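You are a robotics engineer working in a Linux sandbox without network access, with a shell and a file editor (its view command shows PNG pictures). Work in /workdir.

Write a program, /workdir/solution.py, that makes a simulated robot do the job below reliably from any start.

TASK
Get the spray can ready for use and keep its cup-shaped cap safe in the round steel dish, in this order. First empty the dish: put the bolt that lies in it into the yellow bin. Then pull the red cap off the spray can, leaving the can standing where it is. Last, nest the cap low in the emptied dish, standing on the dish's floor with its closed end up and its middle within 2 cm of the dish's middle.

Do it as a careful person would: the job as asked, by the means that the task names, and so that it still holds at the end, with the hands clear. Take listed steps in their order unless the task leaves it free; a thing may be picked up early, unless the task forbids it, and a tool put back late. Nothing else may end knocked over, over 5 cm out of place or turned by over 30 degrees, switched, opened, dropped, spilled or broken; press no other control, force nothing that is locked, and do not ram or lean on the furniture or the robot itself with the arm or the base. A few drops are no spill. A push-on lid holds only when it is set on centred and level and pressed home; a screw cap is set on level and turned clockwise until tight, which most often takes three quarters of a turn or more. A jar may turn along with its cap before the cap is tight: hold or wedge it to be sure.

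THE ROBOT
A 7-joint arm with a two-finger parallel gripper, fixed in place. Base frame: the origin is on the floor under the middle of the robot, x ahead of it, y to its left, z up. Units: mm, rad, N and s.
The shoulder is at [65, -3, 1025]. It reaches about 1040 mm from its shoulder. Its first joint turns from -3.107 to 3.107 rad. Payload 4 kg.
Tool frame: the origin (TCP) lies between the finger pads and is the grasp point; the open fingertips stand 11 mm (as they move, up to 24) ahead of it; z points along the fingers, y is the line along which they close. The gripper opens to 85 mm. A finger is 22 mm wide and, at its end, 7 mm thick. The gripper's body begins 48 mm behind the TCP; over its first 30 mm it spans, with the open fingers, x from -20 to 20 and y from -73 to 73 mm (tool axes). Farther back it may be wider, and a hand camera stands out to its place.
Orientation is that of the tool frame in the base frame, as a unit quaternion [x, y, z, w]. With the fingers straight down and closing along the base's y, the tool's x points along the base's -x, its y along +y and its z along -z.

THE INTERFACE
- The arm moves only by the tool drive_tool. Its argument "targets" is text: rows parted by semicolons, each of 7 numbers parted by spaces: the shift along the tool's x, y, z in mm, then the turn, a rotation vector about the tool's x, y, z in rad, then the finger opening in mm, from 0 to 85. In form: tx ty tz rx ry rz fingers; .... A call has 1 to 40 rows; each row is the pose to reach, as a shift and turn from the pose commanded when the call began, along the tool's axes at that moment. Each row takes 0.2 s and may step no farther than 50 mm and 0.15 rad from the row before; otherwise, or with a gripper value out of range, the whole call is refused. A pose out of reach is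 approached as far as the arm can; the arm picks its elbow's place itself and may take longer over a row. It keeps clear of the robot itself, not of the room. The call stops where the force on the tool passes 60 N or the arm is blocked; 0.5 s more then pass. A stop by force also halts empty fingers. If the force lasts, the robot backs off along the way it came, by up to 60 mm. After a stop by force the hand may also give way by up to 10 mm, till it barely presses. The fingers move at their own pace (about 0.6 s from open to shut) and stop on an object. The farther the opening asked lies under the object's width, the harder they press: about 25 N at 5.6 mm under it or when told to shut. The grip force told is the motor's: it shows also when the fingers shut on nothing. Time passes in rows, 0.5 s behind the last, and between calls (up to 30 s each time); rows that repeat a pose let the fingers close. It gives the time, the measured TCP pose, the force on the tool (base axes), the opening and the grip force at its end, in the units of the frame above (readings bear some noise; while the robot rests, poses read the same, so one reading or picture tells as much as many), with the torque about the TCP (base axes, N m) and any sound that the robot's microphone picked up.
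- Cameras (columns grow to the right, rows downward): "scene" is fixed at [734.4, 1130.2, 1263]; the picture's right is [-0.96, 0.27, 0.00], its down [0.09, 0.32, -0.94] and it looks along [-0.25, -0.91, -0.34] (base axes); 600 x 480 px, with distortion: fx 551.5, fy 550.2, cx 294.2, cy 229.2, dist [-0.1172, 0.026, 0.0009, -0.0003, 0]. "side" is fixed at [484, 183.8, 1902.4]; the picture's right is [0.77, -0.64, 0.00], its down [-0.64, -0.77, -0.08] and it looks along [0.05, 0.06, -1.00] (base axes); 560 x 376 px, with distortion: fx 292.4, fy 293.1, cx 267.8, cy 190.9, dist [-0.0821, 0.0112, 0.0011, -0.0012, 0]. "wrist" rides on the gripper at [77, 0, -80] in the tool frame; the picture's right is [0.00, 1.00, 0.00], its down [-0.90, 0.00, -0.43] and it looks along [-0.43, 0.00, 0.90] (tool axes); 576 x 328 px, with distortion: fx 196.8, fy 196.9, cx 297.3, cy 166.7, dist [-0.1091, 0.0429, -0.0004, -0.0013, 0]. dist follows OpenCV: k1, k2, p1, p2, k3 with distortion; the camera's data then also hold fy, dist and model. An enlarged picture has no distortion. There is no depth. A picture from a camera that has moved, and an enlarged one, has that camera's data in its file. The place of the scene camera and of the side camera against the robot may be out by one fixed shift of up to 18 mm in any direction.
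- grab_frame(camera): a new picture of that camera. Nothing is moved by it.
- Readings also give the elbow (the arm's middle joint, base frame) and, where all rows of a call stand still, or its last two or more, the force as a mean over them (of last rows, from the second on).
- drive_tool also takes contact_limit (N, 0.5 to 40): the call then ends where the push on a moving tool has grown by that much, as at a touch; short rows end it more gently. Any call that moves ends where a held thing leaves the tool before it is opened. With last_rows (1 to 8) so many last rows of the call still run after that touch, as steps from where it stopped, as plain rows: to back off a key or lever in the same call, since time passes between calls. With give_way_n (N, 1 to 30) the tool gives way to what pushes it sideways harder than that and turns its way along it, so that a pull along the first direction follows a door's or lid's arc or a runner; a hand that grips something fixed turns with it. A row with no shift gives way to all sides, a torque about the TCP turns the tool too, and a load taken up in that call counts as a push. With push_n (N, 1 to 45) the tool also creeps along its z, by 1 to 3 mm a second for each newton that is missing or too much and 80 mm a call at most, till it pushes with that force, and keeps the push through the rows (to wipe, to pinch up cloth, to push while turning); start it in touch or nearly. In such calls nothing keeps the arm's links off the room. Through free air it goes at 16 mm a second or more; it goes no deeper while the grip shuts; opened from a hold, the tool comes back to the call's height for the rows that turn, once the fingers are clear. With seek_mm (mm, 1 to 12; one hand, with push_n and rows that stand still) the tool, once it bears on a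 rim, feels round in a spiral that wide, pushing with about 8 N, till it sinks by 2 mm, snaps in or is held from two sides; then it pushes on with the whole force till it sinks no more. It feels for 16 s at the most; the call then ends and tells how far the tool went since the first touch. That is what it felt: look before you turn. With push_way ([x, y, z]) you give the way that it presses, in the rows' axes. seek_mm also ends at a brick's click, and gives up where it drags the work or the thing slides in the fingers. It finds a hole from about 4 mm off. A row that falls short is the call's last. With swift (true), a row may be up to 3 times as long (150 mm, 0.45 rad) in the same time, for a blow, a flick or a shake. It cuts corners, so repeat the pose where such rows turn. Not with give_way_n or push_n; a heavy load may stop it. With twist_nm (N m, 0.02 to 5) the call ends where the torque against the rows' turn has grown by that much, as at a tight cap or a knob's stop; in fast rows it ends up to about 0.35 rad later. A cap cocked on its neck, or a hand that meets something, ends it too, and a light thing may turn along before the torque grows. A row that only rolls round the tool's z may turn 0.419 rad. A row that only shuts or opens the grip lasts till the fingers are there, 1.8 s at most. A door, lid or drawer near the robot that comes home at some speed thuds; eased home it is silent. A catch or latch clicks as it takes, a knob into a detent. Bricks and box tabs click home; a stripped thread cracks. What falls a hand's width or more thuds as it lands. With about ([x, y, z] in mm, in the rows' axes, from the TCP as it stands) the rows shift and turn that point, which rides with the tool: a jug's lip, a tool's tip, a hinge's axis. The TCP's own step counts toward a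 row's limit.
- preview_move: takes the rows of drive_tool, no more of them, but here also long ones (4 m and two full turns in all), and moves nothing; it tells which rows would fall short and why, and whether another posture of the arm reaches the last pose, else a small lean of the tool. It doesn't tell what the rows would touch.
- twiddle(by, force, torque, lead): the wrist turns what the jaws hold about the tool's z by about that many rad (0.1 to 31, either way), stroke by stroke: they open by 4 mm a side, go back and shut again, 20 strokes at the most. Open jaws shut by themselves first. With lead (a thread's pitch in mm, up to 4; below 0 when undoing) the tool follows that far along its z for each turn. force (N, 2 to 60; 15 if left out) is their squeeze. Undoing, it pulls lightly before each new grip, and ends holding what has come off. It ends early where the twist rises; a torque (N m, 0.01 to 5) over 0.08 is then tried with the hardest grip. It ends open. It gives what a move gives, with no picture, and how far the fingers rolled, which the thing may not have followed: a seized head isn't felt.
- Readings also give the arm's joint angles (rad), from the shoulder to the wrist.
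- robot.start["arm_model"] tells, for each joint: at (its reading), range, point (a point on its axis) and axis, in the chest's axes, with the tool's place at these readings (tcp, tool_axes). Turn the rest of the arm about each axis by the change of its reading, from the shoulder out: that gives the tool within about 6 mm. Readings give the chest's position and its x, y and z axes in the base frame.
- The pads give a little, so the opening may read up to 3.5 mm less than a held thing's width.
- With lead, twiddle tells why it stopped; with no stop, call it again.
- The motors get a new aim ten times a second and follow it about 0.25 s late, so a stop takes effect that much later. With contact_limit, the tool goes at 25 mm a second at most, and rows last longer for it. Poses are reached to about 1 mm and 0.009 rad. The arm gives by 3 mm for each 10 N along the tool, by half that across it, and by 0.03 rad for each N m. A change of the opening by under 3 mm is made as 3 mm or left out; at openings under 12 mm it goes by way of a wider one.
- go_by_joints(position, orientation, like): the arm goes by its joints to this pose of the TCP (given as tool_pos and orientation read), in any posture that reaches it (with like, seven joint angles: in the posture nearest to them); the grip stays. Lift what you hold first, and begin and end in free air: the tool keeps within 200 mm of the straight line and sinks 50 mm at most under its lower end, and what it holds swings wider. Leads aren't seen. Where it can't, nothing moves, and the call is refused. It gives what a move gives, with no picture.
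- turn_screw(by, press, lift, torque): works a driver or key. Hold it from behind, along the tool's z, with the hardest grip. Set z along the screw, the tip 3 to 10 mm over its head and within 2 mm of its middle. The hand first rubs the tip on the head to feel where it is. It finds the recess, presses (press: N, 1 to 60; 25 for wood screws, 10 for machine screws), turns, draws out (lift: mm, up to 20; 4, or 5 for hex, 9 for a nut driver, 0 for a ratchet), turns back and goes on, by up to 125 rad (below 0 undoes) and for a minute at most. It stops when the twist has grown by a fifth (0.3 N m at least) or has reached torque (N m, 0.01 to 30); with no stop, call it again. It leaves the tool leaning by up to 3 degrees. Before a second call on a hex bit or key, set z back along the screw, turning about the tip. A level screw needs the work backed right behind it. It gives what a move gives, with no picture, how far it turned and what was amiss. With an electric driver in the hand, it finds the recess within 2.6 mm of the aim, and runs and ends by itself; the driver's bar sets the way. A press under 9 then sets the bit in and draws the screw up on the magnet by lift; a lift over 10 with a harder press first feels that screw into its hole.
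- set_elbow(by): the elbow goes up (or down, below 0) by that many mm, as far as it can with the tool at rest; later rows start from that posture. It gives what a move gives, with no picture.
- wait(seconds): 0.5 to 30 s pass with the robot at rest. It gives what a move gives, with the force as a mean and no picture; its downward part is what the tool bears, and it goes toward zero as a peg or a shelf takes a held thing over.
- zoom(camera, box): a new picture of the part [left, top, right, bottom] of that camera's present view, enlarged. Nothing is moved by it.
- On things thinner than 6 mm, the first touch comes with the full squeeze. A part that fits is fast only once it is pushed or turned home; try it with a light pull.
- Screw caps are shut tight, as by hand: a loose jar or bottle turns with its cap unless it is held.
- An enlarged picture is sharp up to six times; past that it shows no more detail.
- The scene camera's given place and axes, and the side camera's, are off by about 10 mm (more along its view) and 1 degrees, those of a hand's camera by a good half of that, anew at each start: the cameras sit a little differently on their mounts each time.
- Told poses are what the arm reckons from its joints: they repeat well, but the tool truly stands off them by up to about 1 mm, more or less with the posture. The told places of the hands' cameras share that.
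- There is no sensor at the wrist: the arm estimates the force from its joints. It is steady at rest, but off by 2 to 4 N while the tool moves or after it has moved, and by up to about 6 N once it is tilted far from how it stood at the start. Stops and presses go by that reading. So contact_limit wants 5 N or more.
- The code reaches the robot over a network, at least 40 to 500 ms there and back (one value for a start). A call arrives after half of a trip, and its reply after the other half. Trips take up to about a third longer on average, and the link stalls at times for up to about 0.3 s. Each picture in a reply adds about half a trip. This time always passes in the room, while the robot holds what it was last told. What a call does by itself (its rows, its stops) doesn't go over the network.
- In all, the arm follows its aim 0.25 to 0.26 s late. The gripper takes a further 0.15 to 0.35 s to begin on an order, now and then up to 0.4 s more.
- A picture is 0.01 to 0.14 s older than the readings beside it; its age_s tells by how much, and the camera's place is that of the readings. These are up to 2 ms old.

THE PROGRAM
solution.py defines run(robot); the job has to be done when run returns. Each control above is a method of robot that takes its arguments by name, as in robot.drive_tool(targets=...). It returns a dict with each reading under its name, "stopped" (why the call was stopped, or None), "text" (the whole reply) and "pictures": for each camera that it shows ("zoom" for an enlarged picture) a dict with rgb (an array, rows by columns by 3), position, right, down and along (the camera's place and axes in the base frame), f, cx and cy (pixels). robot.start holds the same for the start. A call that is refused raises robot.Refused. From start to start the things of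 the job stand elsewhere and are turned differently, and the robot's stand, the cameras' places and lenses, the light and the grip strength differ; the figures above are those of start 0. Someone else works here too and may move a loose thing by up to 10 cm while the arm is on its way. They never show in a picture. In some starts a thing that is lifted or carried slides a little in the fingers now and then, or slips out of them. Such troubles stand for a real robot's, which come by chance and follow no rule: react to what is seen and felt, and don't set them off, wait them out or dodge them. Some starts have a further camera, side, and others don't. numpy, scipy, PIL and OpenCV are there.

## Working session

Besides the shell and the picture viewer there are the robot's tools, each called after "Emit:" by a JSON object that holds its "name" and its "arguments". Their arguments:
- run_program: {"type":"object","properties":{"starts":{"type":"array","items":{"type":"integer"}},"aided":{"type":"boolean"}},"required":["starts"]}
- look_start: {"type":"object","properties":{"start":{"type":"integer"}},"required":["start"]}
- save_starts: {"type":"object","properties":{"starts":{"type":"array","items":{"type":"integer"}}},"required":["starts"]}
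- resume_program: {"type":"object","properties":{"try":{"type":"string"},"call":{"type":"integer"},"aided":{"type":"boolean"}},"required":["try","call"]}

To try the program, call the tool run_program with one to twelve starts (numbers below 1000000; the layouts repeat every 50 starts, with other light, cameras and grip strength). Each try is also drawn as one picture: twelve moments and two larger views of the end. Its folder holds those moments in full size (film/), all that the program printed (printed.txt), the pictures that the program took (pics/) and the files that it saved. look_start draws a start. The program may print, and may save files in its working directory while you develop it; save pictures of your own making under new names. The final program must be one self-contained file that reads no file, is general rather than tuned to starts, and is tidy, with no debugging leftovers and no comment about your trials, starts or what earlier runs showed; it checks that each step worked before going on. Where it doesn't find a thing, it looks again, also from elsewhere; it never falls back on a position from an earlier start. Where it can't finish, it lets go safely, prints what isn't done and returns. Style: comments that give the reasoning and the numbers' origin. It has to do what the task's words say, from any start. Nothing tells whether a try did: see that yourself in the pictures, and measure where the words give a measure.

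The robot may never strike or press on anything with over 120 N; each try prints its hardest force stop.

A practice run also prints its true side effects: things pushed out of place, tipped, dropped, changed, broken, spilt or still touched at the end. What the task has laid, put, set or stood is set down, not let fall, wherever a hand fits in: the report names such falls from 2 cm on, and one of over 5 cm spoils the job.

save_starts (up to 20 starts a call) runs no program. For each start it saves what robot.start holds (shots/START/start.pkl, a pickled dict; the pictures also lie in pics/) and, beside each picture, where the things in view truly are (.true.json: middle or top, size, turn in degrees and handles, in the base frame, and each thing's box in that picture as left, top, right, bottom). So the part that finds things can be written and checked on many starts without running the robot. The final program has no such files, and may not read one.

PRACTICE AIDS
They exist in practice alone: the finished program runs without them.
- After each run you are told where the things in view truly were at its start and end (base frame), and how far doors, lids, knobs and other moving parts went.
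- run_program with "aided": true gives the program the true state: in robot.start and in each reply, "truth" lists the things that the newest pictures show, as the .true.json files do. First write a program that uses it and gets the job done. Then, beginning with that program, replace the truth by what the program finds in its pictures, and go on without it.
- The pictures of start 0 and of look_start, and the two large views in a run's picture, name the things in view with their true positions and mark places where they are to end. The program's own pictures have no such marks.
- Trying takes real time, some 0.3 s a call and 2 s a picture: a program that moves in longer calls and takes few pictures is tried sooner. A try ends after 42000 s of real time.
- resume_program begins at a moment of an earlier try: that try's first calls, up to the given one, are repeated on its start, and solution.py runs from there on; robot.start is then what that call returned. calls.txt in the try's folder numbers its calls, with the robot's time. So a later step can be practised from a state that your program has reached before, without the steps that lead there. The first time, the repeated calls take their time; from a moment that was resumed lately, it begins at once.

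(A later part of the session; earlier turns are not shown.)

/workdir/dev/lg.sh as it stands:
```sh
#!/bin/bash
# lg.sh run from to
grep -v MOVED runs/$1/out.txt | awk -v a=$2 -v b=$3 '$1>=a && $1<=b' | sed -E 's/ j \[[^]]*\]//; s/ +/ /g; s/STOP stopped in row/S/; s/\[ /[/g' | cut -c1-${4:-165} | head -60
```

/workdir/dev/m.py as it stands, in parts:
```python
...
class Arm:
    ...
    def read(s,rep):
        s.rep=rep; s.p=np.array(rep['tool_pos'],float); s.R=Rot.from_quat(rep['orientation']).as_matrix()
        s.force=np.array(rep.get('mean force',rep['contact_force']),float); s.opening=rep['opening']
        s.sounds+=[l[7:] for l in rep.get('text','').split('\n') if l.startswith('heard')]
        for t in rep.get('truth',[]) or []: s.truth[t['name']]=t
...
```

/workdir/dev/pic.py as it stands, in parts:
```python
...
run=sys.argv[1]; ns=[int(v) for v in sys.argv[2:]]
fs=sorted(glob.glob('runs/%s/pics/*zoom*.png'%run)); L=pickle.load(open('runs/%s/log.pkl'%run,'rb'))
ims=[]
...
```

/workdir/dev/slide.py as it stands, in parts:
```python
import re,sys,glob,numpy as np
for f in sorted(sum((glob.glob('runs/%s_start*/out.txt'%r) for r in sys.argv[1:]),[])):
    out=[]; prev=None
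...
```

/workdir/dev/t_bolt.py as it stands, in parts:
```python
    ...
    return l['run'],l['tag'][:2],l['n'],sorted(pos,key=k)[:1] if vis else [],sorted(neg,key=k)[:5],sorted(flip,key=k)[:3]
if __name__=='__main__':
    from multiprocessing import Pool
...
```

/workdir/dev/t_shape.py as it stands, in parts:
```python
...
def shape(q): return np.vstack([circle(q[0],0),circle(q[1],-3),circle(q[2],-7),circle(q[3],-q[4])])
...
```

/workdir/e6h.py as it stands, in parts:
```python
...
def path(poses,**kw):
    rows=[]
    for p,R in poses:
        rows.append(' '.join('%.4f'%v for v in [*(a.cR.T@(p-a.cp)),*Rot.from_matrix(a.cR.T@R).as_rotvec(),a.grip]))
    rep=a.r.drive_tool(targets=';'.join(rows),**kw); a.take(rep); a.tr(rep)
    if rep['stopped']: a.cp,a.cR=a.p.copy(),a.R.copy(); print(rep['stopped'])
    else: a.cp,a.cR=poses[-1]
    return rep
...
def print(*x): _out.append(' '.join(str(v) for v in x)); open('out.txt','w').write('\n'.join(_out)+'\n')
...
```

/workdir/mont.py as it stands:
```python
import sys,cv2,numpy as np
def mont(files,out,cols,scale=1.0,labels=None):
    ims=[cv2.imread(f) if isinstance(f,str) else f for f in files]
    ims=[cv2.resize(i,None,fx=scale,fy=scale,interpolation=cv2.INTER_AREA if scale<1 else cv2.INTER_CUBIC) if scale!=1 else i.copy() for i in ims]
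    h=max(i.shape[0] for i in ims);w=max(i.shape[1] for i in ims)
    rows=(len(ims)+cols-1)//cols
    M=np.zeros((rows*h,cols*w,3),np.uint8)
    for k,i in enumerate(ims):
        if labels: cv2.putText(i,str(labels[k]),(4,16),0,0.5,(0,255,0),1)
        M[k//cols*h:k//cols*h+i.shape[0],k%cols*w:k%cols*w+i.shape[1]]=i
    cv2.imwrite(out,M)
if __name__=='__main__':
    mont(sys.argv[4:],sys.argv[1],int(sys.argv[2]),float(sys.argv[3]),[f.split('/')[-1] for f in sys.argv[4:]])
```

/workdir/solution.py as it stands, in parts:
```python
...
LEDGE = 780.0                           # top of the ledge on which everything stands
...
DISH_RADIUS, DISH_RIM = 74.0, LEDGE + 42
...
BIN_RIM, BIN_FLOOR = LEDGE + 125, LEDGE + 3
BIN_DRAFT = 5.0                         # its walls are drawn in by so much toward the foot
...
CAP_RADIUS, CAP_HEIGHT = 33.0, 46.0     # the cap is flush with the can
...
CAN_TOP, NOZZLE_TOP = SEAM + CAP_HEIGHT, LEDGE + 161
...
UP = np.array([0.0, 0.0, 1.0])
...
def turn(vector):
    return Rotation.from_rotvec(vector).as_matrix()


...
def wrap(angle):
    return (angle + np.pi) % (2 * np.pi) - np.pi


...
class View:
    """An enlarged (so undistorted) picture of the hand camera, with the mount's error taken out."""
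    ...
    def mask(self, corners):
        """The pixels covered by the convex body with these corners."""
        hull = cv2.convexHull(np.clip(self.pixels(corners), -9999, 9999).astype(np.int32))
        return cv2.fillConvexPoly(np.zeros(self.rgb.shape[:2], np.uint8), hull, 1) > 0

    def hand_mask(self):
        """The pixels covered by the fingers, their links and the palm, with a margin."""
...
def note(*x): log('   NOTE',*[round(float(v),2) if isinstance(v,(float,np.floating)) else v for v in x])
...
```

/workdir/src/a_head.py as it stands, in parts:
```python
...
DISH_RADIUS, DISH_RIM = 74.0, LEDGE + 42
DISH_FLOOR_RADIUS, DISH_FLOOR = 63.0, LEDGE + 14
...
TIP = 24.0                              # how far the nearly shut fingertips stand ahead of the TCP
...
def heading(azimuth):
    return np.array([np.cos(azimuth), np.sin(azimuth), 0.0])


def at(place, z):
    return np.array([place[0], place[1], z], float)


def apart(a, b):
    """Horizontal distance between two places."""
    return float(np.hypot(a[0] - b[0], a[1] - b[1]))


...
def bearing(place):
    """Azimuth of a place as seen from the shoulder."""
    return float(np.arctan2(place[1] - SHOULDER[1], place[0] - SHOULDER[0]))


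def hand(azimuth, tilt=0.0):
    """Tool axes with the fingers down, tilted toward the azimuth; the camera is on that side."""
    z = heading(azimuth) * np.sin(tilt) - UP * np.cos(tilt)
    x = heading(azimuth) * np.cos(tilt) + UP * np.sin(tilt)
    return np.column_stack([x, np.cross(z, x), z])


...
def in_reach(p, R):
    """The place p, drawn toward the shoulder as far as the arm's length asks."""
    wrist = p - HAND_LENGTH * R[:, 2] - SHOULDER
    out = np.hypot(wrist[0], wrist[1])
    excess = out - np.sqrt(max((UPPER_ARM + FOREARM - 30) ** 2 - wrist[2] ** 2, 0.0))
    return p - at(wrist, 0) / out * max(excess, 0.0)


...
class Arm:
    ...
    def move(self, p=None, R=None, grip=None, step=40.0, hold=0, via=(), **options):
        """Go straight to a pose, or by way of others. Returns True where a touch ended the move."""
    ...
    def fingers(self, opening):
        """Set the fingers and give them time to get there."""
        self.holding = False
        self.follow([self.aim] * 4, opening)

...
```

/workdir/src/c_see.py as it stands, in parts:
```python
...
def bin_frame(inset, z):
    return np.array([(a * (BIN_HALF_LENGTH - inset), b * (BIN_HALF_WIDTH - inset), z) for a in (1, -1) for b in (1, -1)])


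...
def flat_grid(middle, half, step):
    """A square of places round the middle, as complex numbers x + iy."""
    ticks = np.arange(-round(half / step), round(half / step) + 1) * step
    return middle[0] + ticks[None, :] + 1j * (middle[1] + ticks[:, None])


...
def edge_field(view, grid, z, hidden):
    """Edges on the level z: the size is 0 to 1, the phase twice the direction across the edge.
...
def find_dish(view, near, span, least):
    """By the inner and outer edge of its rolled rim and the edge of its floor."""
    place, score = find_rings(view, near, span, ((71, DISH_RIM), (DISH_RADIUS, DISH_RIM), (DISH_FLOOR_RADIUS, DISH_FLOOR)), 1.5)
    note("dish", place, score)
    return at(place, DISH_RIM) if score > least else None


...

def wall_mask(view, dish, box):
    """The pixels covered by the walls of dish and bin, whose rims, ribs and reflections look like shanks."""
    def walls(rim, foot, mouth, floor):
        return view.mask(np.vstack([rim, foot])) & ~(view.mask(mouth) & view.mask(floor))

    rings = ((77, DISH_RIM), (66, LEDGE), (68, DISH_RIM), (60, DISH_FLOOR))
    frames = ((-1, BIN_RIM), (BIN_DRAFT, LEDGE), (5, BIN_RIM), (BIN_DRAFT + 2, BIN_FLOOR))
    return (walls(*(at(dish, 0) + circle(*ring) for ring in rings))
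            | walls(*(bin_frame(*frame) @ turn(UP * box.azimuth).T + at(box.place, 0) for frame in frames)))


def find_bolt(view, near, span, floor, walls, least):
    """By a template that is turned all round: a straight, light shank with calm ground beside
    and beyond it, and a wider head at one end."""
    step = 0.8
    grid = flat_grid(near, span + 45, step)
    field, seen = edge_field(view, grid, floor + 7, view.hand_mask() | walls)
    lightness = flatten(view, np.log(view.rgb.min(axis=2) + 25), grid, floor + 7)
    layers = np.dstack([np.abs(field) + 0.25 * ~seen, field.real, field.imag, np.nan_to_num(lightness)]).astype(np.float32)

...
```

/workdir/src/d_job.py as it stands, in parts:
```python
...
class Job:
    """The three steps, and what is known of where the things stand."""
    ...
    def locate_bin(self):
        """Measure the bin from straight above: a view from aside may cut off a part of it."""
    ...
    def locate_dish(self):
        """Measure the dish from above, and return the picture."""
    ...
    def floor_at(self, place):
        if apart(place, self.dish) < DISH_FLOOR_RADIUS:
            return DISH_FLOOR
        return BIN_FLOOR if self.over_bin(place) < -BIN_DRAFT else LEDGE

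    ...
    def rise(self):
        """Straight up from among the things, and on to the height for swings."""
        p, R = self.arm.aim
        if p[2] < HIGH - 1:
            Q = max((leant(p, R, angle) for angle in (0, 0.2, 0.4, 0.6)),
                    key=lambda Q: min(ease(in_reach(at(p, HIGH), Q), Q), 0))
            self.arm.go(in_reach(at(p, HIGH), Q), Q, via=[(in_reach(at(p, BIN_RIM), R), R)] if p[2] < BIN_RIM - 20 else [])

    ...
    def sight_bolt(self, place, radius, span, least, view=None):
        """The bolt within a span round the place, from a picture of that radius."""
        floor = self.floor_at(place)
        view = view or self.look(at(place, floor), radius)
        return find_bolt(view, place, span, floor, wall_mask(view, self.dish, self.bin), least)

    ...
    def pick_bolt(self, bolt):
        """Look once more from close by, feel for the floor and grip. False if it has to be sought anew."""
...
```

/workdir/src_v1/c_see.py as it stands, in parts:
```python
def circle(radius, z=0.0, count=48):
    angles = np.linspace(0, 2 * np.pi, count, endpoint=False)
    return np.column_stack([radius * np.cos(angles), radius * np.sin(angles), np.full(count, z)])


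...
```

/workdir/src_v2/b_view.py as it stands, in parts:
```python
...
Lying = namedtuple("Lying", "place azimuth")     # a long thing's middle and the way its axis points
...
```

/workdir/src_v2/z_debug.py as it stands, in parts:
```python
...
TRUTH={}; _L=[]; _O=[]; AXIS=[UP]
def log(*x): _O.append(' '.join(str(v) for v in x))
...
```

```bash
cd /workdir && cp -r src src_v3 && cat > dev/x_lean.py <<'E'
def _truth_bolt(s):
    b=TRUTH['bolt']; c=np.array(b['centre']); return Lying(at(c,s.floor_at(c) if apart(c,s.dish)>72 else DISH_FLOOR),np.radians(b['yaw']))
_sb=Job.sight_bolt
def _empty(s):
    arm=s.arm; s.locate_bin(); rng=np.random.default_rng(SEED+int(s.dish.sum()*10)); s.locate_dish()
    for r in RS:
        def sb(s,place,radius,span,least,view=None):
            _sb(s,place,radius,span,least,view); return _truth_bolt(s)
        Job.sight_bolt=sb
        for k in range(3):
            if s.pick_bolt(_truth_bolt(s)): break
            log('   DROP miss',TRUTH['bolt']); s.rise()
        else: return
        az=rng.uniform(-1.2,1.2)+bearing(s.dish); way=rng.choice([-1,1]); q=s.dish+way*heading(az+rng.uniform(-.3,.3))*r
        arm.holding=False; arm.move(at(arm.p,880)); arm.move(in_reach(at(q,880),hand(az)),hand(az)); arm.move(at(arm.aim[0],DISH_RIM+TIP+3+max(arm.p[2]-TRUTH['bolt']['centre'][2]-16,0)*0+ (arm.p[2]-TRUTH['bolt']['centre'][2]<10)*12)); arm.fingers(25); s.rise(); arm.grip=85.
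        v=s.locate_dish(); b=TRUTH['bolt']; log('   DROP lean',r,'r',round(apart(b['centre'],s.dish)),b['centre'],b['yaw'],b['tilt'],b.get('foot_top_z'))
        s.sight_bolt(s.dish,130,130,1.4,v); s.sight_bolt(np.array(b['centre']),60,20,1.4)
    s.pick_bolt(_truth_bolt(s)); arm.move(at(arm.p,880)); arm.fingers(30); s.rise()
    arm.move(arm.aim[0]+[200,100,0]); log('TEXT',arm.reply['text'][:700],arm.p,arm.aim[0])
Job.empty_dish=_empty
Job.keep_cap=lambda s:None
E
./mk see "SEED=1;RS=(62,84,56,80,66,88)\n$(cat dev/x_lean.py)"
```

```text
(no output)
```

Emit:
{"name": "run_program", "arguments": {"starts": [0,2,4,6,9,11], "aided": true}}

```text
start 0: the program ran to its end; ended at 137 s after 70 calls; force stops 0; side effects: none; picture: runs/061_start0/film.png
truly, at the start (base frame, mm): bolt middle [585.0, 250.0, 803.0], turned -90.0 degrees; parts bin middle [567.0, 26.0, 842.0], turned 123.0 degrees; penetrating oil can middle [620.0, 684.0, 861.0], turned -120.0 degrees; lid middle [620.0, 684.0, 933.0], turned -120.0 degrees; parts dish top [585.0, 250.0, 794.0], turned -90.0 degrees
truly, at the end (base frame, mm): bolt middle [616.0, 240.0, 801.0], turned -61.0 degrees; parts bin middle [567.0, 26.0, 842.0], turned 123.0 degrees; penetrating oil can middle [620.0, 684.0, 861.0], turned -120.0 degrees; lid middle [620.0, 684.0, 933.0], turned -120.0 degrees; parts dish top [581.0, 215.0, 794.0], turned -80.0 degrees; steel parts dish middle [581.0, 215.0, 801.0], turned -80.0 degrees
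CRASH empty
    if s.pick_bolt(_truth_bolt(s)): break
       ~~~~~~~~~~~^^^^^^^^^^^^^^^^
  File "solution.py", line 914, in pick_bolt
    arm.go(arm.aim[0] + 30 * back, step=15)
    ~~~~~~^^^^^^^^^^^^^^^^^^^^^^^^^^^^^^^^^
  File "solution.py", line 217, in go
    if self.move(p, R, **options):
       ~~~~~~~~~^^^^^^^^^^^^^^^^^
  File "solution.py", line 207, in move
    raise Dropped
<run_path>.Dropped

start 2: the program ran to its end; ended at 191 s after 114 calls; force stops 0; side effects: empty bin was pushed out of place; parts dish was pushed out of place; picture: runs/061_start2/film.png
truly, at the start (base frame, mm): bolt middle [585.0, 200.0, 803.0], turned -90.0 degrees; parts bin middle [621.0, -24.0, 842.0], turned -179.0 degrees; penetrating oil can middle [604.0, 631.0, 861.0], turned -163.0 degrees; lid middle [604.0, 631.0, 933.0], turned -163.0 degrees; parts dish top [585.0, 200.0, 794.0], turned -90.0 degrees
truly, at the end (base frame, mm): bolt middle [620.0, -49.0, 792.0], turned -64.0 degrees; parts bin middle [641.0, -74.0, 843.0], turned 175.0 degrees; penetrating oil can middle [604.0, 631.0, 861.0], turned -163.0 degrees; lid middle [604.0, 631.0, 933.0], turned -163.0 degrees; parts dish top [668.0, 116.0, 794.0], turned -133.0 degrees; steel parts dish middle [668.0, 116.0, 801.0], turned -133.0 degrees; reflector bag middle [782.0, -314.0, 811.0], turned -90.0 degrees
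truly, parts that move: spoke turns from -132 (shut) to 132 (open) degrees: 91.9 at the start, 91.9 to 91.9 on the way, 91.9 at the end; spoke turns from -132 (shut) to 132 (open) degrees: 91.9 at the start, 91.9 to 91.9 on the way, 91.9 at the end; spoke turns from -132 (shut) to 132 (open) degrees: 49.4 at the start, 49.4 to 49.4 on the way, 49.4 at the end; spoke turns from -132 (shut) to 132 (open) degrees: 6 at the start, 6 to 6 on the way, 6 at the end; spoke turns from -132 (shut) to 132 (open) degrees: -37.3 at the start, -37.3 to -37.3 on the way, -37.3 at the end; spoke turns from -132 (shut) to 132 (open) degrees: -79 at the start, -79 to -79 on the way, -79 at the end; spoke turns from -132 (shut) to 132 (open) degrees: -15.9 at the start, -15.9 to -15.9 on the way, -15.9 at the end; spoke turns from -132 (shut) to 132 (open) degrees: 27.4 at the start, 27.4 to 27.4 on the way, 27.4 at the end
Done: the bolt lies in the bin, the can stands open, and the cap is nested in the dish.

start 4: the program ran to its end; ended at 319 s after 178 calls; force stops 0; side effects: bolt bin bolt1 on the floor; picture: runs/061_start4/film.png
truly, at the start (base frame, mm): bolt middle [585.0, 200.0, 803.0], turned -90.0 degrees; parts bin middle [567.0, -165.0, 842.0], turned 30.0 degrees; penetrating oil can middle [613.0, 336.0, 861.0], turned 2.0 degrees; lid middle [613.0, 336.0, 933.0], turned 2.0 degrees; parts dish top [585.0, 200.0, 794.0], turned -90.0 degrees
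truly, at the end (base frame, mm): bolt middle [-334.0, 71.0, 5.0], turned 33.0 degrees; parts bin middle [567.0, -165.0, 842.0], turned 30.0 degrees; penetrating oil can middle [613.0, 336.0, 861.0], turned 2.0 degrees; lid middle [613.0, 336.0, 933.0], turned 2.0 degrees; parts dish top [585.0, 200.0, 794.0], turned -90.0 degrees
Done: the bolt lies in the bin, the can stands open, and the cap is nested in the dish.

start 6: the program ran to its end; ended at 257 s after 140 calls; force stops 0; side effects: parts dish was pushed out of place; picture: runs/061_start6/film.png
truly, at the start (base frame, mm): bolt middle [585.0, 200.0, 803.0], turned -90.0 degrees; parts bin middle [556.0, -214.0, 842.0], turned -13.0 degrees; penetrating oil can middle [670.0, 552.0, 861.0], turned 108.0 degrees; lid middle [670.0, 552.0, 933.0], turned 108.0 degrees; parts dish top [585.0, 200.0, 794.0], turned -90.0 degrees; steel parts dish middle [585.0, 200.0, 801.0], turned -90.0 degrees
truly, at the end (base frame, mm): bolt middle [761.0, 79.0, 804.0], turned -72.0 degrees; parts bin middle [556.0, -214.0, 842.0], turned -13.0 degrees; penetrating oil can middle [670.0, 552.0, 861.0], turned 108.0 degrees; lid middle [670.0, 552.0, 933.0], turned 108.0 degrees; parts dish top [760.0, 109.0, 798.0], turned 106.0 degrees; steel parts dish middle [760.0, 109.0, 805.0], turned 106.0 degrees
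truly, parts that move: spoke turns from -132 (shut) to 132 (open) degrees: 91.9 at the start, 91.9 to 91.9 on the way, 91.9 at the end; spoke turns from -132 (shut) to 132 (open) degrees: 91.9 at the start, 91.9 to 91.9 on the way, 91.9 at the end; spoke turns from -132 (shut) to 132 (open) degrees: 49.4 at the start, 49.4 to 49.4 on the way, 49.4 at the end; spoke turns from -132 (shut) to 132 (open) degrees: 6 at the start, 6 to 6 on the way, 6 at the end
Done: the bolt lies in the bin, the can stands open, and the cap is nested in the dish.

start 9: the program ran to its end; ended at 313 s after 148 calls; force stops 0; side effects: none; picture: runs/061_start9/film.png
truly, at the start (base frame, mm): bolt middle [535.0, 150.0, 803.0], turned -90.0 degrees; parts bin middle [493.0, -266.0, 842.0], turned -17.0 degrees; penetrating oil can middle [483.0, 449.0, 861.0], turned -56.0 degrees; lid middle [483.0, 449.0, 933.0], turned -56.0 degrees; parts dish top [535.0, 150.0, 794.0], turned -90.0 degrees; steel parts dish middle [535.0, 150.0, 801.0], turned -90.0 degrees
truly, at the end (base frame, mm): bolt middle [131.0, -184.0, 52.0], turned 93.0 degrees; parts bin middle [493.0, -266.0, 842.0], turned -17.0 degrees; penetrating oil can middle [483.0, 449.0, 861.0], turned -56.0 degrees; lid middle [483.0, 449.0, 933.0], turned -56.0 degrees; parts dish top [535.0, 148.0, 794.0], turned -88.0 degrees; steel parts dish middle [535.0, 148.0, 801.0], turned -88.0 degrees
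Done: the bolt lies in the bin, the can stands open, and the cap is nested in the dish.

start 11: the program ran to its end; ended at 315 s after 151 calls; force stops 0; side effects: parts dish was pushed out of place; lubricant can was pushed out of place; picture: runs/061_start11/film.png
truly, at the start (base frame, mm): bolt middle [535.0, 250.0, 803.0], turned -90.0 degrees; parts bin middle [573.0, -44.0, 842.0], turned -5.0 degrees; penetrating oil can middle [548.0, 414.0, 861.0], turned 30.0 degrees; lid middle [548.0, 414.0, 933.0], turned 30.0 degrees; parts dish top [535.0, 250.0, 794.0], turned -90.0 degrees
truly, at the end (base frame, mm): bolt middle [602.0, 410.0, 800.0], turned 4.0 degrees; parts bin middle [573.0, -44.0, 842.0], turned -5.0 degrees; penetrating oil can middle [550.0, 498.0, 861.0], turned 89.0 degrees; lid middle [550.0, 498.0, 933.0], turned 89.0 degrees; parts dish top [600.0, 397.0, 794.0], turned -144.0 degrees; steel parts dish middle [600.0, 397.0, 801.0], turned -144.0 degrees; large brown leaf middle [1021.0, 572.0, 782.0], turned -90.0 degrees
truly, parts that move: spoke turns from -132 (shut) to 132 (open) degrees: 91.9 at the start, 91.9 to 91.9 on the way, 91.9 at the end; spoke turns from -132 (shut) to 132 (open) degrees: 49.4 at the start, 49.4 to 49.4 on the way, 49.4 at the end; spoke turns from -132 (shut) to 132 (open) degrees: 6 at the start, 6 to 6 on the way, 6 at the end; spoke turns from -132 (shut) to 132 (open) degrees: -37.3 at the start, -37.3 to -37.3 on the way, -37.3 at the end
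Done: the bolt lies in the bin, the can stands open, and the cap is nested in the dish.
```

```bash
cd /workdir && for s in 0 2 4 6 9 11; do echo "== $s"; grep -E -A${A:-0} "DROP|MOVED|Trace" runs/061_start$s/out.txt | sed -E 's/ +/ /g' | cut -c1-130 | head -12; done; grep -A12 TEXT runs/061_start4/out.txt | cut -c1-400 | head -14
```

```text
== 0
 DROP miss {'name': 'bolt', 'centre': [615.0, 250.0, 803.0], 'size': [58.0, 20.0, 17.0], 'yaw': -93.0, 'tilt': 0, 'foot_top_z': [7
--
 DROP lean 62 r 62 [643.0, 259.0, 817.0] 53.0 68 [790.0, 844.0]
--
 DROP miss {'name': 'bolt', 'centre': [630.0, 263.0, 801.0], 'size': [58.0, 20.0, 17.0], 'yaw': 88.0, 'tilt': 60, 'foot_top_z': [7
--
 DROP miss {'name': 'bolt', 'centre': [628.0, 262.0, 801.0], 'size': [58.0, 20.0, 17.0], 'yaw': 89.0, 'tilt': 60, 'foot_top_z': [7
--
 MOVED parts dish [585.0, 250.0, 794.0] [579.0, 218.0, 794.0] -90.0 -78.0
--
Traceback (most recent call last):
== 2
 DROP lean 62 r 60 [534.0, 233.0, 819.0] -174.0 70 [790.0, 847.0]
--
 MOVED parts bin [621.0, -24.0, 842.0] [629.0, -73.0, 843.0] -179.0 175.0
 MOVED parts dish [577.0, 193.0, 830.0] [671.0, 120.0, 831.0] -100.0 -141.0
--
 DROP lean 84 r 34 [690.0, 144.0, 803.0] 153.0 0 [794.0, 811.0]
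--
 DROP lean 56 r 29 [697.0, 110.0, 800.0] 168.0 119 [785.0, 816.0]
--
 DROP lean 80 r 90 [665.0, 30.0, 827.0] -4.0 86 [797.0, 857.0]
--
 DROP miss {'name': 'bolt', 'centre': [665.0, 29.0, 827.0], 'size': [58.0, 20.0, 17.0], 'yaw': 41.0, 'tilt': 85, 'foot_top_z': [79
== 4
 DROP miss {'name': 'bolt', 'centre': [555.0, 196.0, 803.0], 'size': [58.0, 20.0, 17.0], 'yaw': -87.0, 'tilt': 0, 'foot_top_z': [7
--
 DROP lean 62 r 52 [623.0, 235.0, 816.0] -135.0 36 [792.0, 841.0]
--
 DROP lean 84 r 46 [627.0, 189.0, 799.0] -114.0 172 [787.0, 812.0]
--
 DROP lean 56 r 54 [623.0, 238.0, 814.0] -133.0 136 [786.0, 841.0]
--
 DROP lean 80 r 927 [-334.0, 71.0, 5.0] 33.0 172 [-7.0, 18.0]
--
 DROP miss {'name': 'bolt', 'centre': [-334.0, 71.0, 5.0], 'size': [58.0, 20.0, 17.0], 'yaw': 33.0, 'tilt': 172, 'foot_top_z': [-7
--
== 6
 DROP lean 62 r 57 [536.0, 228.0, 820.0] 163.0 42 [793.0, 846.0]
--
 MOVED parts dish [579.0, 189.0, 831.0] [668.0, 119.0, 831.0] -98.0 -146.0
--
 DROP lean 84 r 37 [673.0, 161.0, 803.0] 168.0 0 [794.0, 811.0]
--
 DROP lean 56 r 51 [721.0, 122.0, 816.0] 173.0 37 [791.0, 841.0]
--
 DROP lean 80 r 24 [693.0, 115.0, 800.0] 64.0 120 [783.0, 816.0]
--
 DROP lean 66 r 60 [729.0, 112.0, 817.0] -19.0 145 [793.0, 841.0]
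--
== 9
 DROP lean 62 r 53 [585.0, 133.0, 816.0] 169.0 44 [790.0, 842.0]
--
 DROP lean 84 r 85 [474.0, 86.0, 807.0] -140.0 86 [777.0, 838.0]
--
 DROP lean 56 r 40 [507.0, 117.0, 803.0] -39.0 0 [794.0, 811.0]
--
 DROP lean 80 r 87 [523.0, 60.0, 809.0] 72.0 63 [780.0, 839.0]
--
 DROP lean 66 r 59 [580.0, 184.0, 819.0] 22.0 89 [793.0, 844.0]
--
 DROP miss {'name': 'bolt', 'centre': [567.0, 161.0, 802.0], 'size': [58.0, 20.0, 17.0], 'yaw': -1.0, 'tilt': 60, 'foot_top_z': [7
--
== 11
 DROP lean 62 r 49 [586.0, 264.0, 816.0] -168.0 46 [790.0, 843.0]
--
 DROP lean 84 r 174 [695.0, 329.0, 788.0] -35.0 120 [775.0, 802.0]
--
 DROP lean 56 r 56 [534.0, 197.0, 813.0] 102.0 136 [786.0, 841.0]
--
 MOVED penetrating oil can [548.0, 414.0, 861.0] [540.0, 434.0, 861.0] 30.0 24.0
 MOVED parts dish [550.0, 250.0, 832.0] [585.0, 332.0, 830.0] -105.0 -57.0
--
 DROP lean 80 r 21 [577.0, 344.0, 800.0] -124.0 119 [785.0, 816.0]
--
 DROP lean 66 r 58 [631.0, 364.0, 820.0] 37.0 114 [790.0, 849.0]
```

```bash
cd /workdir && dev/lg.sh 061_start2 18 62 150
```

```text
18 33s pick_bolt/_empty [585.1 201.2 818.5] F [0.6 -0.1 -0.1] o 34.6 0.1 l [604, 631, 933]/0 c [604, 631, 861]/0 
19 35s fingers/take [585.1 201.3 818.5] F [0.7 -0.2 -0.1] o 9.6 38.9 l [604, 631, 933]/0 c [604, 631, 861]/0 
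20 36s pick_bolt/_empty [585.2 200.8 849. ] F [1.1 -1. -1.2] o 9.6 38.5 l [604, 631, 933]/0 c [604, 631, 861]/0 
21 37s _empty [585.1 201.4 880.1] F [0.5 -0.7 -1.1] o 9.6 38.8 l [604, 631, 933]/0 c [604, 631, 861]/0 
22 41s _empty [529.7 230.1 879.9] F [1.5 -0.2 -1.3] o 9.6 38.8 l [604, 631, 933]/0 c [604, 631, 861]/0 
23 42s _empty [529.9 230.7 849.4] F [1.4 -1.3 1.3] o 9.6 38.8 l [604, 631, 933]/0 c [604, 631, 861]/0 
24 43s fingers/_empty [529.7 230.6 849.3] F [1.4 -1.2 1. ] o 25.3 0.0 l [604, 631, 933]/0 c [604, 631, 861]/0 
25 45s rise/_empty [529.2 229.7 1041.1] F [1.5 -0.6 -0.7] o 25.3 0.0 l [604, 631, 933]/0 c [604, 631, 861]/0 
26 47s swing/stand_over [503.3 167.4 1050. ] F [1.2 0.2 -1.5] o 25.3 0.2 l [604, 631, 933]/0 c [604, 631, 861]/0 
27 49s swing/stand_over [502.4 168.1 1049.6] F [1.2 -0.9 -0.9] o 85.1 0.0 l [604, 631, 933]/0 c [604, 631, 861]/0 
28 zoom locate_dish/_empty
29 zoom sight_bolt/sb
30 52s swing/hover [533.6 233.3 1041.2] F [-0.6 0. -1.2] o 85.1 0.1 l [604, 631, 933]/0 c [604, 631, 861]/0 
31 53s swing/hover [534.6 232.4 1040.6] F [0. -0.8 -0.3] o 85.1 0.0 l [604, 631, 933]/0 c [604, 631, 861]/0 
32 54s hover/pick_bolt [534.4 232.5 971.5] F [0.3 -0.1 0.1] o 85.1 0.1 l [604, 631, 933]/0 c [604, 631, 861]/0 
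33 zoom sight_bolt/sb
34 56s pick_bolt/_empty [534.2 232.5 955.7] F [-0.5 0.1 -0.6] o 40.6 0.1 l [604, 631, 933]/0 c [604, 631, 861]/0 
35 60s touch_down/pick_bolt [534.5 232.1 845.9] F [1.1 -1. -0.2] o 40.6 0.1 l [604, 631, 933]/0 c [604, 631, 861]/0 
36 63s touch_down/pick_bolt [534.8 231.9 815.2] F [0.6 0.4 1.9] o 40.6 0.6 l [604, 631, 933]/0 c [604, 631, 861]/0 S 9: the force on the tool changed 
37 64s pick_bolt/_empty [535.1 231.4 818. ] F [0.5 1.2 -0.7] o 41.3 0.6 l [604, 631, 933]/0 c [604, 631, 861]/0 
38 65s fingers/take [538.3 232.9 822.4] F [2.7 2. 3.2] o 18.2 39.0 l [604, 631, 933]/0 c [604, 631, 861]/0 
39 66s pick_bolt/_empty [536.4 229.4 849.2] F [1.7 -1.4 -0.1] o 14.4 39.0 l [604, 631, 933]/0 c [604, 631, 861]/0 S 2: the held thing left the tool; t
40 68s pick_bolt/_empty [536.4 229.5 849.4] F [1.3 -0.7 -0.9] o 14.1 38.8 l [604, 631, 933]/0 c [604, 631, 861]/0 
41 68s pick_bolt/_empty [535.4 230.5 849.3] F [2.4 -2.6 0.3] o 14.4 39.1 l [604, 631, 933]/0 c [604, 631, 861]/0 
42 69s _empty [534.5 231.4 878. ] F [1.1 -0.4 -3.8] o 14.1 38.7 l [604, 631, 933]/0 c [604, 631, 861]/0 
43 71s _empty [664.8 176.4 878.3] F [1.7 1. -4.7] o 13.4 38.7 l [604, 631, 933]/0 c [604, 631, 861]/0 
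44 72s _empty [665.1 178.5 851. ] F [0.9 2.8 3.3] o 13.1 38.8 l [604, 631, 933]/0 c [604, 631, 861]/0 
45 73s fingers/_empty [665.1 177.7 848.9] F [1. 1.9 0.6] o 25.3 0.5 l [604, 631, 933]/0 c [604, 631, 861]/0 
46 75s rise/_empty [660.5 176.1 1040.9] F [0.4 -0.8 -1.7] o 25.0 0.0 l [604, 631, 933]/0 c [604, 631, 861]/0 
47 79s swing/stand_over [502.4 167.7 1049.6] F [0.7 -1.5 0. ] o 25.0 0.0 l [604, 631, 933]/0 c [604, 631, 861]/0 
48 80s swing/stand_over [503.6 168.1 1049.8] F [0.1 0.2 0.1] o 85.1 0.0 l [604, 631, 933]/0 c [604, 631, 861]/0 
49 zoom locate_dish/_empty
50 zoom sight_bolt/sb
51 86s swing/hover [687.5 146.1 1040.4] F [0. 0.2 -0.8] o 85.1 0.1 l [604, 631, 933]/0 c [604, 631, 861]/0 
52 86s swing/hover [688.6 145.5 1041.5] F [0.2 1. -1.2] o 85.1 0.0 l [604, 631, 933]/0 c [604, 631, 861]/0 
53 87s hover/pick_bolt [688.6 145.4 972.4] F [0.6 -0.2 0.7] o 85.1 0.0 l [604, 631, 933]/0 c [604, 631, 861]/0 
54 zoom sight_bolt/sb
55 89s pick_bolt/_empty [677.3 155. 956.6] F [0. -0.2 -0.1] o 40.6 0.1 l [604, 631, 933]/0 c [604, 631, 861]/0 
56 94s touch_down/pick_bolt [677.1 155.2 847.7] F [0. 0.2 0.5] o 40.6 0.0 l [604, 631, 933]/0 c [604, 631, 861]/0 
57 97s touch_down/pick_bolt [688.9 144.6 817.6] F [1.3 -0.3 -0.7] o 40.6 0.0 l [604, 631, 933]/0 c [604, 631, 861]/0 S 10: the force on the tool chang
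58 97s pick_bolt/_empty [688.7 143.7 821.2] F [0.5 0. -1.3] o 40.6 0.0 l [604, 631, 933]/0 c [604, 631, 861]/0 
59 99s fingers/take [688.7 143.6 820.8] F [0.2 0.1 -1.1] o 9.6 38.7 l [604, 631, 933]/0 c [604, 631, 861]/0 
60 100s pick_bolt/_empty [678.4 153.8 850.5] F [1.5 0.2 -1.2] o 9.6 38.4 l [604, 631, 933]/0 c [604, 631, 861]/0 
61 101s _empty [678.6 153.3 880. ] F [-0.1 -0.1 -0.6] o 9.6 38.7 l [604, 631, 933]/0 c [604, 631, 861]/0 
62 103s _empty [722.5 117.1 880.1] F [-0.6 -0.2 0.4] o 9.6 38.6 l [604, 631, 933]/0 c [604, 631, 861]/0 
```

```bash
cd /workdir && ls dev; cat > dev/lean_set.py <<'E'
import sys,glob,pickle,cv2,numpy as np
def cases(runs):
    out=[]
    for run in sorted(sum((glob.glob('runs/%s_start*'%r) for r in runs),[])):
        try: L=pickle.load(open(run+'/log.pkl','rb'))
        except Exception: continue
        fs=sorted(glob.glob(run+'/pics/*zoom*.png'))
        if len(fs)!=len(L): continue
        for e,f in zip(L,fs):
            if e['tag'].startswith('locate_dish') and 'bolt' in e['truth'] and 'parts dish' in e['truth']:
                out.append((run[5:],e,f))
    return out
if __name__=='__main__':
    ims=[]
    for run,e,f in cases(['061']):
        b=e['truth']['bolt']; d=e['truth']['parts dish']['top']; r=np.hypot(b['centre'][0]-d[0],b['centre'][1]-d[1])
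        if b['centre'][2]>805 and d[2]<797:
            im=cv2.imread(f); h,w=im.shape[:2]; im=im[:,max(0,(w-h)//2):(w+h)//2]; im=cv2.resize(im,(320,320),interpolation=cv2.INTER_AREA); cv2.putText(im,'%s %d r%d'%(run,e['n'],r),(3,14),0,.5,(0,0,255),1); ims.append(im)
    while len(ims)%5: ims.append(ims[0]*0)
    cv2.imwrite('v/a.png',np.vstack([np.hstack(ims[i:i+5]) for i in range(0,len(ims),5)][:4]))
E
python dev/lean_set.py; grep -h -A12 TEXT runs/061_start*/out.txt | cut -c1-500 | head -14
```

```text
W.pkl
W2.pkl
boltall.pkl
boltres.pkl
data.py
ev.sh
f.sh
fitw.py
h1.py
last.sh
lg.sh
m.py
p1.py
p2.py
p3.py
p4.py
p5.py
p6.py
p7.py
p8.py
p9.py
padcal.pkl
pic.py
pry.py
refcal.pkl
refcal.py
slide.py
t_all.py
t_b3.py
t_bolt.py
t_bolt2.py
t_can.py
t_cap.py
t_col.py
t_dish.py
t_grasp.py
t_pad.py
t_pad0.py
t_pad2.py
t_shape.py
tab.py
vlog.py
wl.sh
x1.py
x2.py
x3.py
x4.py
x_drop.py
x_flip.py
x_hold.py
x_lean.py
x_wall.py
xh.py
TEXT time_s: 315.3
tool_pos: [721.6, 407.9, 1041.5]
orientation: [0.708, 0.64, 0.223, -0.199]
contact_force: [-2.3, 1.7, 1.1]
wrist_torque: [-0.16, -0.25, -0.3]
opening: 29.5
grasp_force: 0.0
joint angles: [0.346, 1.175, 0.021, 0.044, -0.56, 1.62, 1.014]
elbow: [426.9, 126.1, 1187.0]
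out of reach, approached as far as the arm can: row 3 (row 3: joint 4 at its end (1 is at the shoulder); short by 14.0 mm and 0.0 rad)
joints allow a turn about the tool's z of: [4.014, -1.92]
chest position: [-0.2, 0.1, 1024.9]
chest axes: [[1.0, 0.0, 0.0], [0.0, 1.0, 0.0], [0.0, 0.0, 1.0]] [ 721.6  407.9 1041.5] [ 834.7  463.7 1041. ]
--
```

View /workdir/v/a.png

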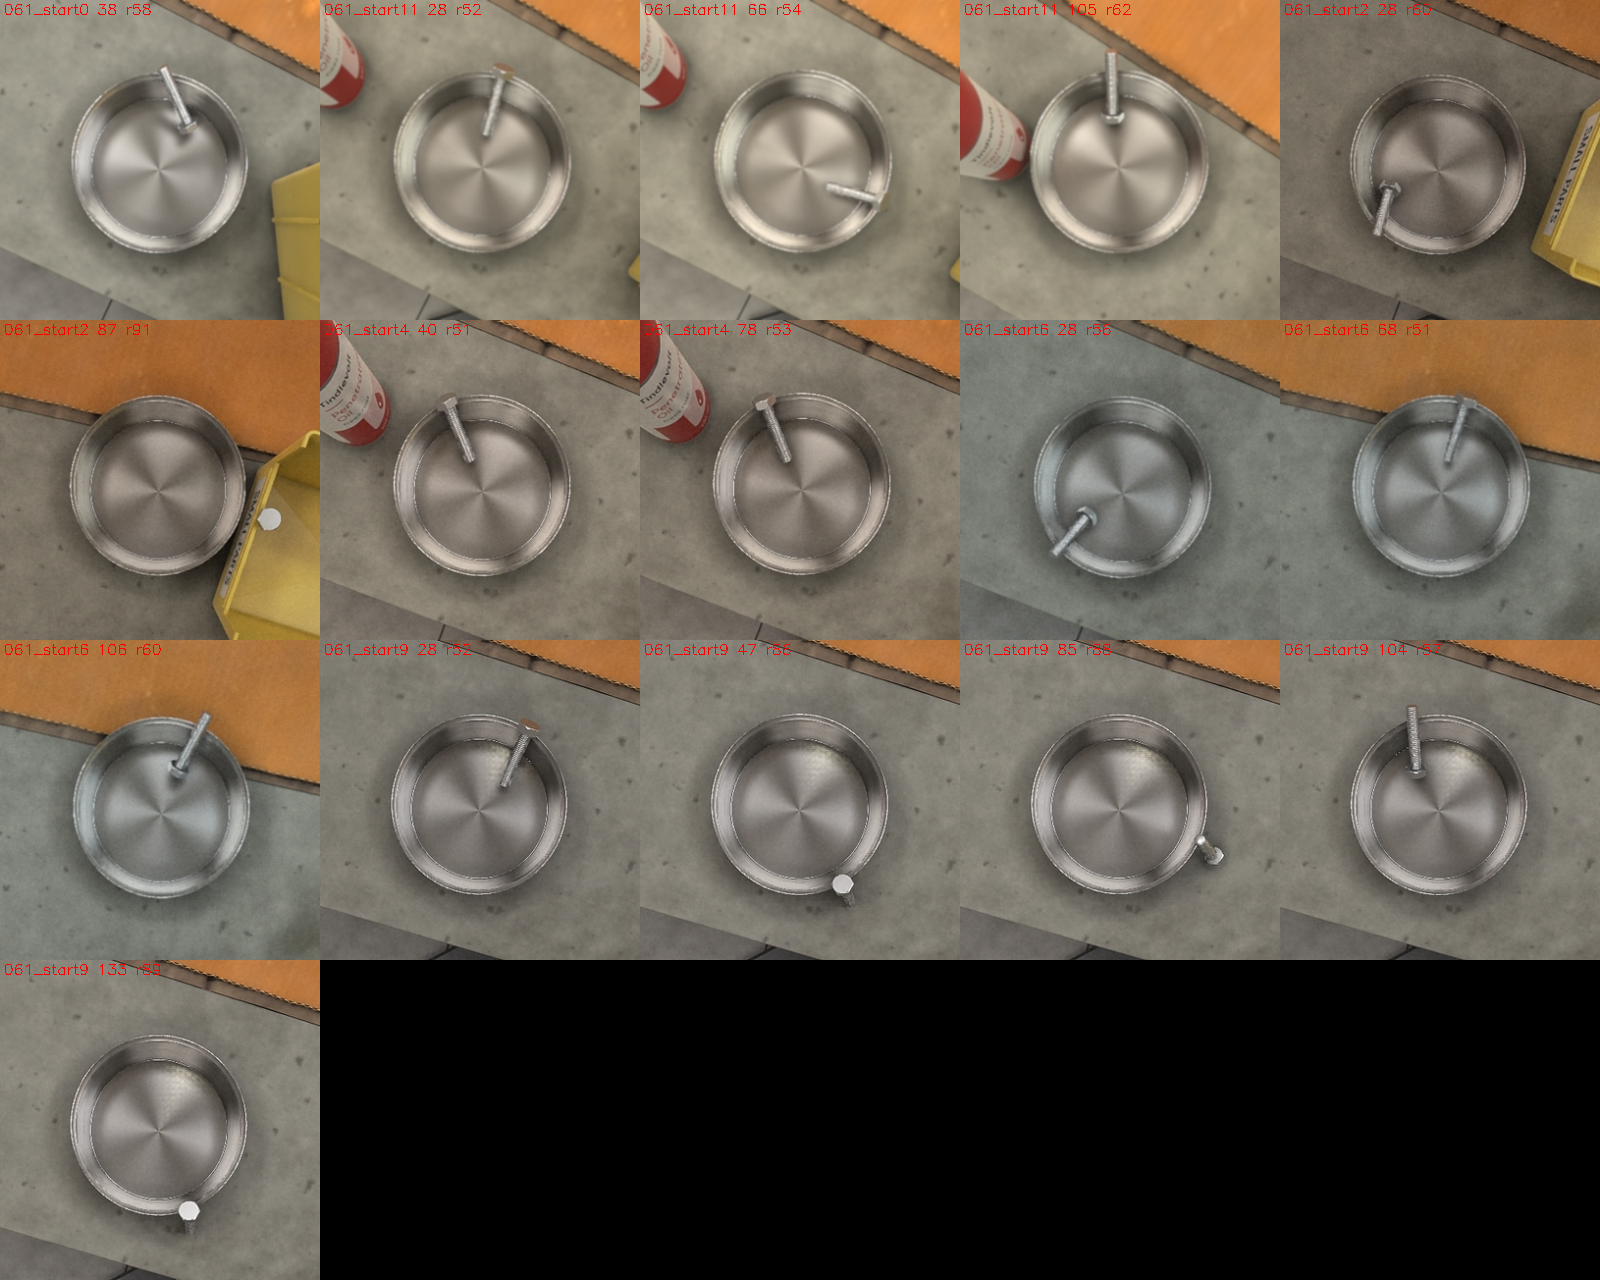

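```bash
cd /workdir && cat dev/vlog.py | head -40; cat dev/t_grasp.py | head -30
```

```text
import sys,pickle,cv2,numpy as np
sys.path.insert(0,'/workdir')
from mont import mont
def show(run,out,tags=None,cols=4,scale=.7):
    L=pickle.load(open(f'runs/{run}/log.pkl','rb'))
    L=[l for l in L if tags is None or l['tag'].split(' ')[0] in tags]
    mont([np.ascontiguousarray(l['pic']['rgb'][...,::-1]) for l in L],out,cols,scale,[l['tag'][:20] for l in L])
    return L
if __name__=='__main__':
    L=show(sys.argv[1],sys.argv[2],sys.argv[3].split(',') if len(sys.argv)>3 and sys.argv[3] else None,int(sys.argv[4]) if len(sys.argv)>4 else 4,float(sys.argv[5]) if len(sys.argv)>5 else .7)
    print([(l['tag'],l['pic']['rgb'].shape[:2]) for l in L][:40])
import sys,time; sys.path.insert(0,'.')
from solution import *
J=Job.__new__(Job); J.misses=[]; J.dish=np.array([585,250,822.]); J.can=np.array([579,586,956.]); J.bin=Lying(np.array([609,-110,780.]),np.radians(75))
side=heading(np.radians(165))
def show(place,az):
    t=time.time(); p,R,o,w=J.bolt_grasp(Lying(place,az))
    sk=np.degrees(wrap(np.arctan2(R[1,1],R[0,1])-np.pi/2-az))
    print('skew %4.0f tilt %.2f roll %.2f open %.0f w %.0f room %.1f dish %.1f ease %.2f off %s  %.1fs'%(sk,np.arcsin(R[2,0]),np.arcsin(R[2,1]),o,w,J.clearance(p,R,o),J.dish_clearance(p,R,o),ease(p,R),(p-place).round(),time.time()-t))
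for d in (3,10,18,26,40,60,90):
    for a in (75,60,30):
        if d<29*abs(np.sin(np.radians(a-75))): continue
        print(d,a,end=' '); show(J.bin.place+side*(75+d)+30*heading(np.radians(75)),np.radians(a))
for off,a in (((0,0),1.57),((30,0),1.57),((47,0),1.57),((0,47),0),((30,0),0)):
    print('dish',off,a,end=' '); show(at(J.dish[:2]+off,DISH_FLOOR),a)
for r in (72,78,86,95):
  for b in (-1.57,0.8,2.2):
    print('out',r,b,end=' '); show(at(J.dish+r*heading(b),LEDGE),b+1.57)
```

```bash
cd /workdir && python - <<'E'
s=open('src/c_see.py').read()
a=s.index('def wall_mask'); b=s.index('def find_bolt')
s=s[:a]+'''def wall_masks(view, dish, box, can):
    """The pixels covered by the dish's wall, and those covered by the bin's walls and the can.
    Rims, ribs, reflections and lettering look like shanks."""
    def walls(rim, foot, mouth, floor):
        return view.mask(np.vstack([rim, foot])) & ~(view.mask(mouth) & view.mask(floor))

    rings = ((77, DISH_RIM), (66, LEDGE), (68, DISH_RIM), (60, DISH_FLOOR))
    frames = ((-1, BIN_RIM), (BIN_DRAFT, LEDGE), (5, BIN_RIM), (BIN_DRAFT + 2, BIN_FLOOR))
    return (walls(*(at(dish, 0) + circle(*ring) for ring in rings)),
            walls(*(bin_frame(*frame) @ turn(UP * box.azimuth).T + at(box.place, 0) for frame in frames))
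            | view.mask(at(can, 0) + np.vstack([circle(CAP_RADIUS + 4, z) for z in (LEDGE, CAN_TOP)])))


'''+s[b:]
s=s.rstrip('\n')+'''


def find_leaning_bolt(view, dish, hidden):
    """The end of a bolt that leans on the dish's rim, from inside or outside. All other edges there run round."""
    grid = flat_grid(dish, 90, 0.8)
    field, _ = edge_field(view, grid, DISH_RIM + 8, hidden)
    offsets = grid - complex(dish[0], dish[1])
    ring = np.abs(np.abs(offsets) - DISH_RADIUS) < 9
    angles = np.angle(offsets[ring])
    crossing = np.maximum(-np.real(field[ring] * np.exp(-2j * angles)), 0)
    azimuths = np.arange(180) * np.pi / 90
    scores = [np.average(crossing, weights=np.exp(-(wrap(angles - azimuth) * DISH_RADIUS / 10) ** 4)) for azimuth in azimuths]
    azimuth = azimuths[np.argmax(scores)]
    note("leaning", azimuth, max(scores))
    return Lying(at(dish, DISH_RIM) + DISH_RADIUS * heading(azimuth), azimuth) if max(scores) > 0.1 else None

'''
open('src/c_see.py','w').write(s)
E
./mk see "" ; cat > dev/t_lean.py <<'E'
import sys; sys.path[:0]=['.','dev']
import solution as S
from solution import *
from lean_set import cases
from multiprocessing import Pool
def view(e,f):
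    pic=dict(e['pic'],rgb=cv2.imread(f)[...,::-1]); return View(pic,e['p'],e['R'],e['opening'],e['mount'],e['cast'])
def one(c):
    run,e,f=c; k=e['known']; N=[]; S.note=lambda *x:N.append(x)
    if k['bin'] is None or 'search_cap' in e['tag'] or 'keep_cap' in e['tag']: return
    v=view(e,f); d=find_dish(v,k['dish'],120,.31)
    if d is None: return
    w,o=wall_masks(v,d,Lying(*k['bin']),k['can']); find_leaning_bolt(v,d,o|v.hand_mask())
    b=np.array(e['truth']['bolt']['centre']); r=apart(b,d); lean=b[2]>805 and r<95
    return run,e['n'],lean,round(r),round(N[-1][2],3),round(float(wrap(N[-1][1]-np.arctan2(*(b-d)[1::-1]))*74))
if __name__=='__main__':
    R=[r for r in Pool(8).map(one,cases(sys.argv[1:])) if r]
    print(len(R)); print('POS',*[(r[0][2:],)+r[1:2]+r[3:] for r in sorted(R,key=lambda r:r[4]) if r[2]],sep='\n')
    print('NEG',*[(r[0][2:],)+r[1:2]+r[3:] for r in sorted(R,key=lambda r:-r[4]) if not r[2]][:22],sep='\n')
E
nproc; timeout 550 python dev/t_lean.py 044 053 055 056 057 058 061 2>&1 | sed 's/np.float64//g' | tail -50
```

```text
2
('1_start9', 133, 88, (0.112), 3)
('1_start9', 28, 53, (0.115), 1)
('1_start2', 87, 90, (0.116), 196)
('1_start6', 68, 51, (0.116), -72)
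('1_start0', 38, 62, (0.118), 13)
('1_start9', 47, 85, (0.121), -9)
('3_start5', 217, 86, (0.127), 1)
('3_start5', 64, 86, (0.134), 1)
('3_start5', 140, 86, (0.137), 1)
('3_start5', 220, 87, (0.137), 1)
('3_start5', 137, 87, (0.138), 1)
('1_start9', 85, 87, (0.144), 2)
('1_start2', 28, 60, (0.146), 14)
('8_start22', 213, 52, (0.206), 4)
('8_start22', 102, 52, (0.211), 4)
('8_start22', 210, 52, (0.214), 4)
('8_start22', 99, 52, (0.215), 4)
('8_start22', 133, 52, (0.217), 4)
('8_start22', 181, 52, (0.222), 4)
('8_start22', 238, 52, (0.222), 4)
('8_start22', 159, 52, (0.225), 4)
('8_start22', 267, 52, (0.225), 4)
('8_start22', 270, 52, (0.228), 4)
('1_start9', 104, 59, (0.271), -9)
('1_start6', 28, 57, (0.275), 6)
('1_start6', 106, 60, (0.328), -3)
('1_start11', 105, 58, (0.355), -3)
NEG
('1_start6', 49, 37, (0.151), -191)
('1_start2', 68, 29, (0.126), 104)
('1_start6', 87, 24, (0.111), -44)
('1_start2', 49, 34, (0.105), -183)
('1_start6', 125, 27, (0.089), -2)
('6_start8', 62, 12, (0.06), -176)
('1_start11', 47, 174, (0.06), -116)
('5_start16', 10, 1, (0.059), -141)
('5_start15', 1251, 72, (0.058), 223)
('6_start16', 10, 1, (0.057), -141)
('1_start6', 10, 1, (0.055), -137)
('5_start13', 121, 172, (0.054), -52)
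('4_start25', 10, 3, (0.053), -97)
('4_start26', 160, 1, (0.053), 175)
('3_start0', 48, 361, (0.053), 83)
('6_start13', 10, 3, (0.053), -6)
('8_start31', 207, 502, (0.051), 126)
('4_start24', 10, 1, (0.05), 37)
('7_start17', 61, 7, (0.05), 103)
('1_start11', 10, 4, (0.05), 184)
('5_start15', 240, 72, (0.049), 220)
('5_start15', 772, 72, (0.049), 222)
```

```bash
cd /workdir && timeout 550 python dev/t_lean.py 053 061 2>&1 | sed 's/np.float64//g' | head -14
```

```text
54
POS
('1_start4', 40, 52, (0.094), 1)
('1_start11', 66, 56, (0.096), 6)
('1_start4', 78, 54, (0.097), 6)
('1_start11', 28, 49, (0.107), -1)
('1_start9', 133, 88, (0.112), 3)
('1_start9', 28, 53, (0.115), 1)
('1_start2', 87, 90, (0.116), 196)
('1_start6', 68, 51, (0.116), -72)
('1_start0', 38, 62, (0.118), 13)
('1_start9', 47, 85, (0.121), -9)
('3_start5', 217, 86, (0.127), 1)
('3_start5', 64, 86, (0.134), 1)
```

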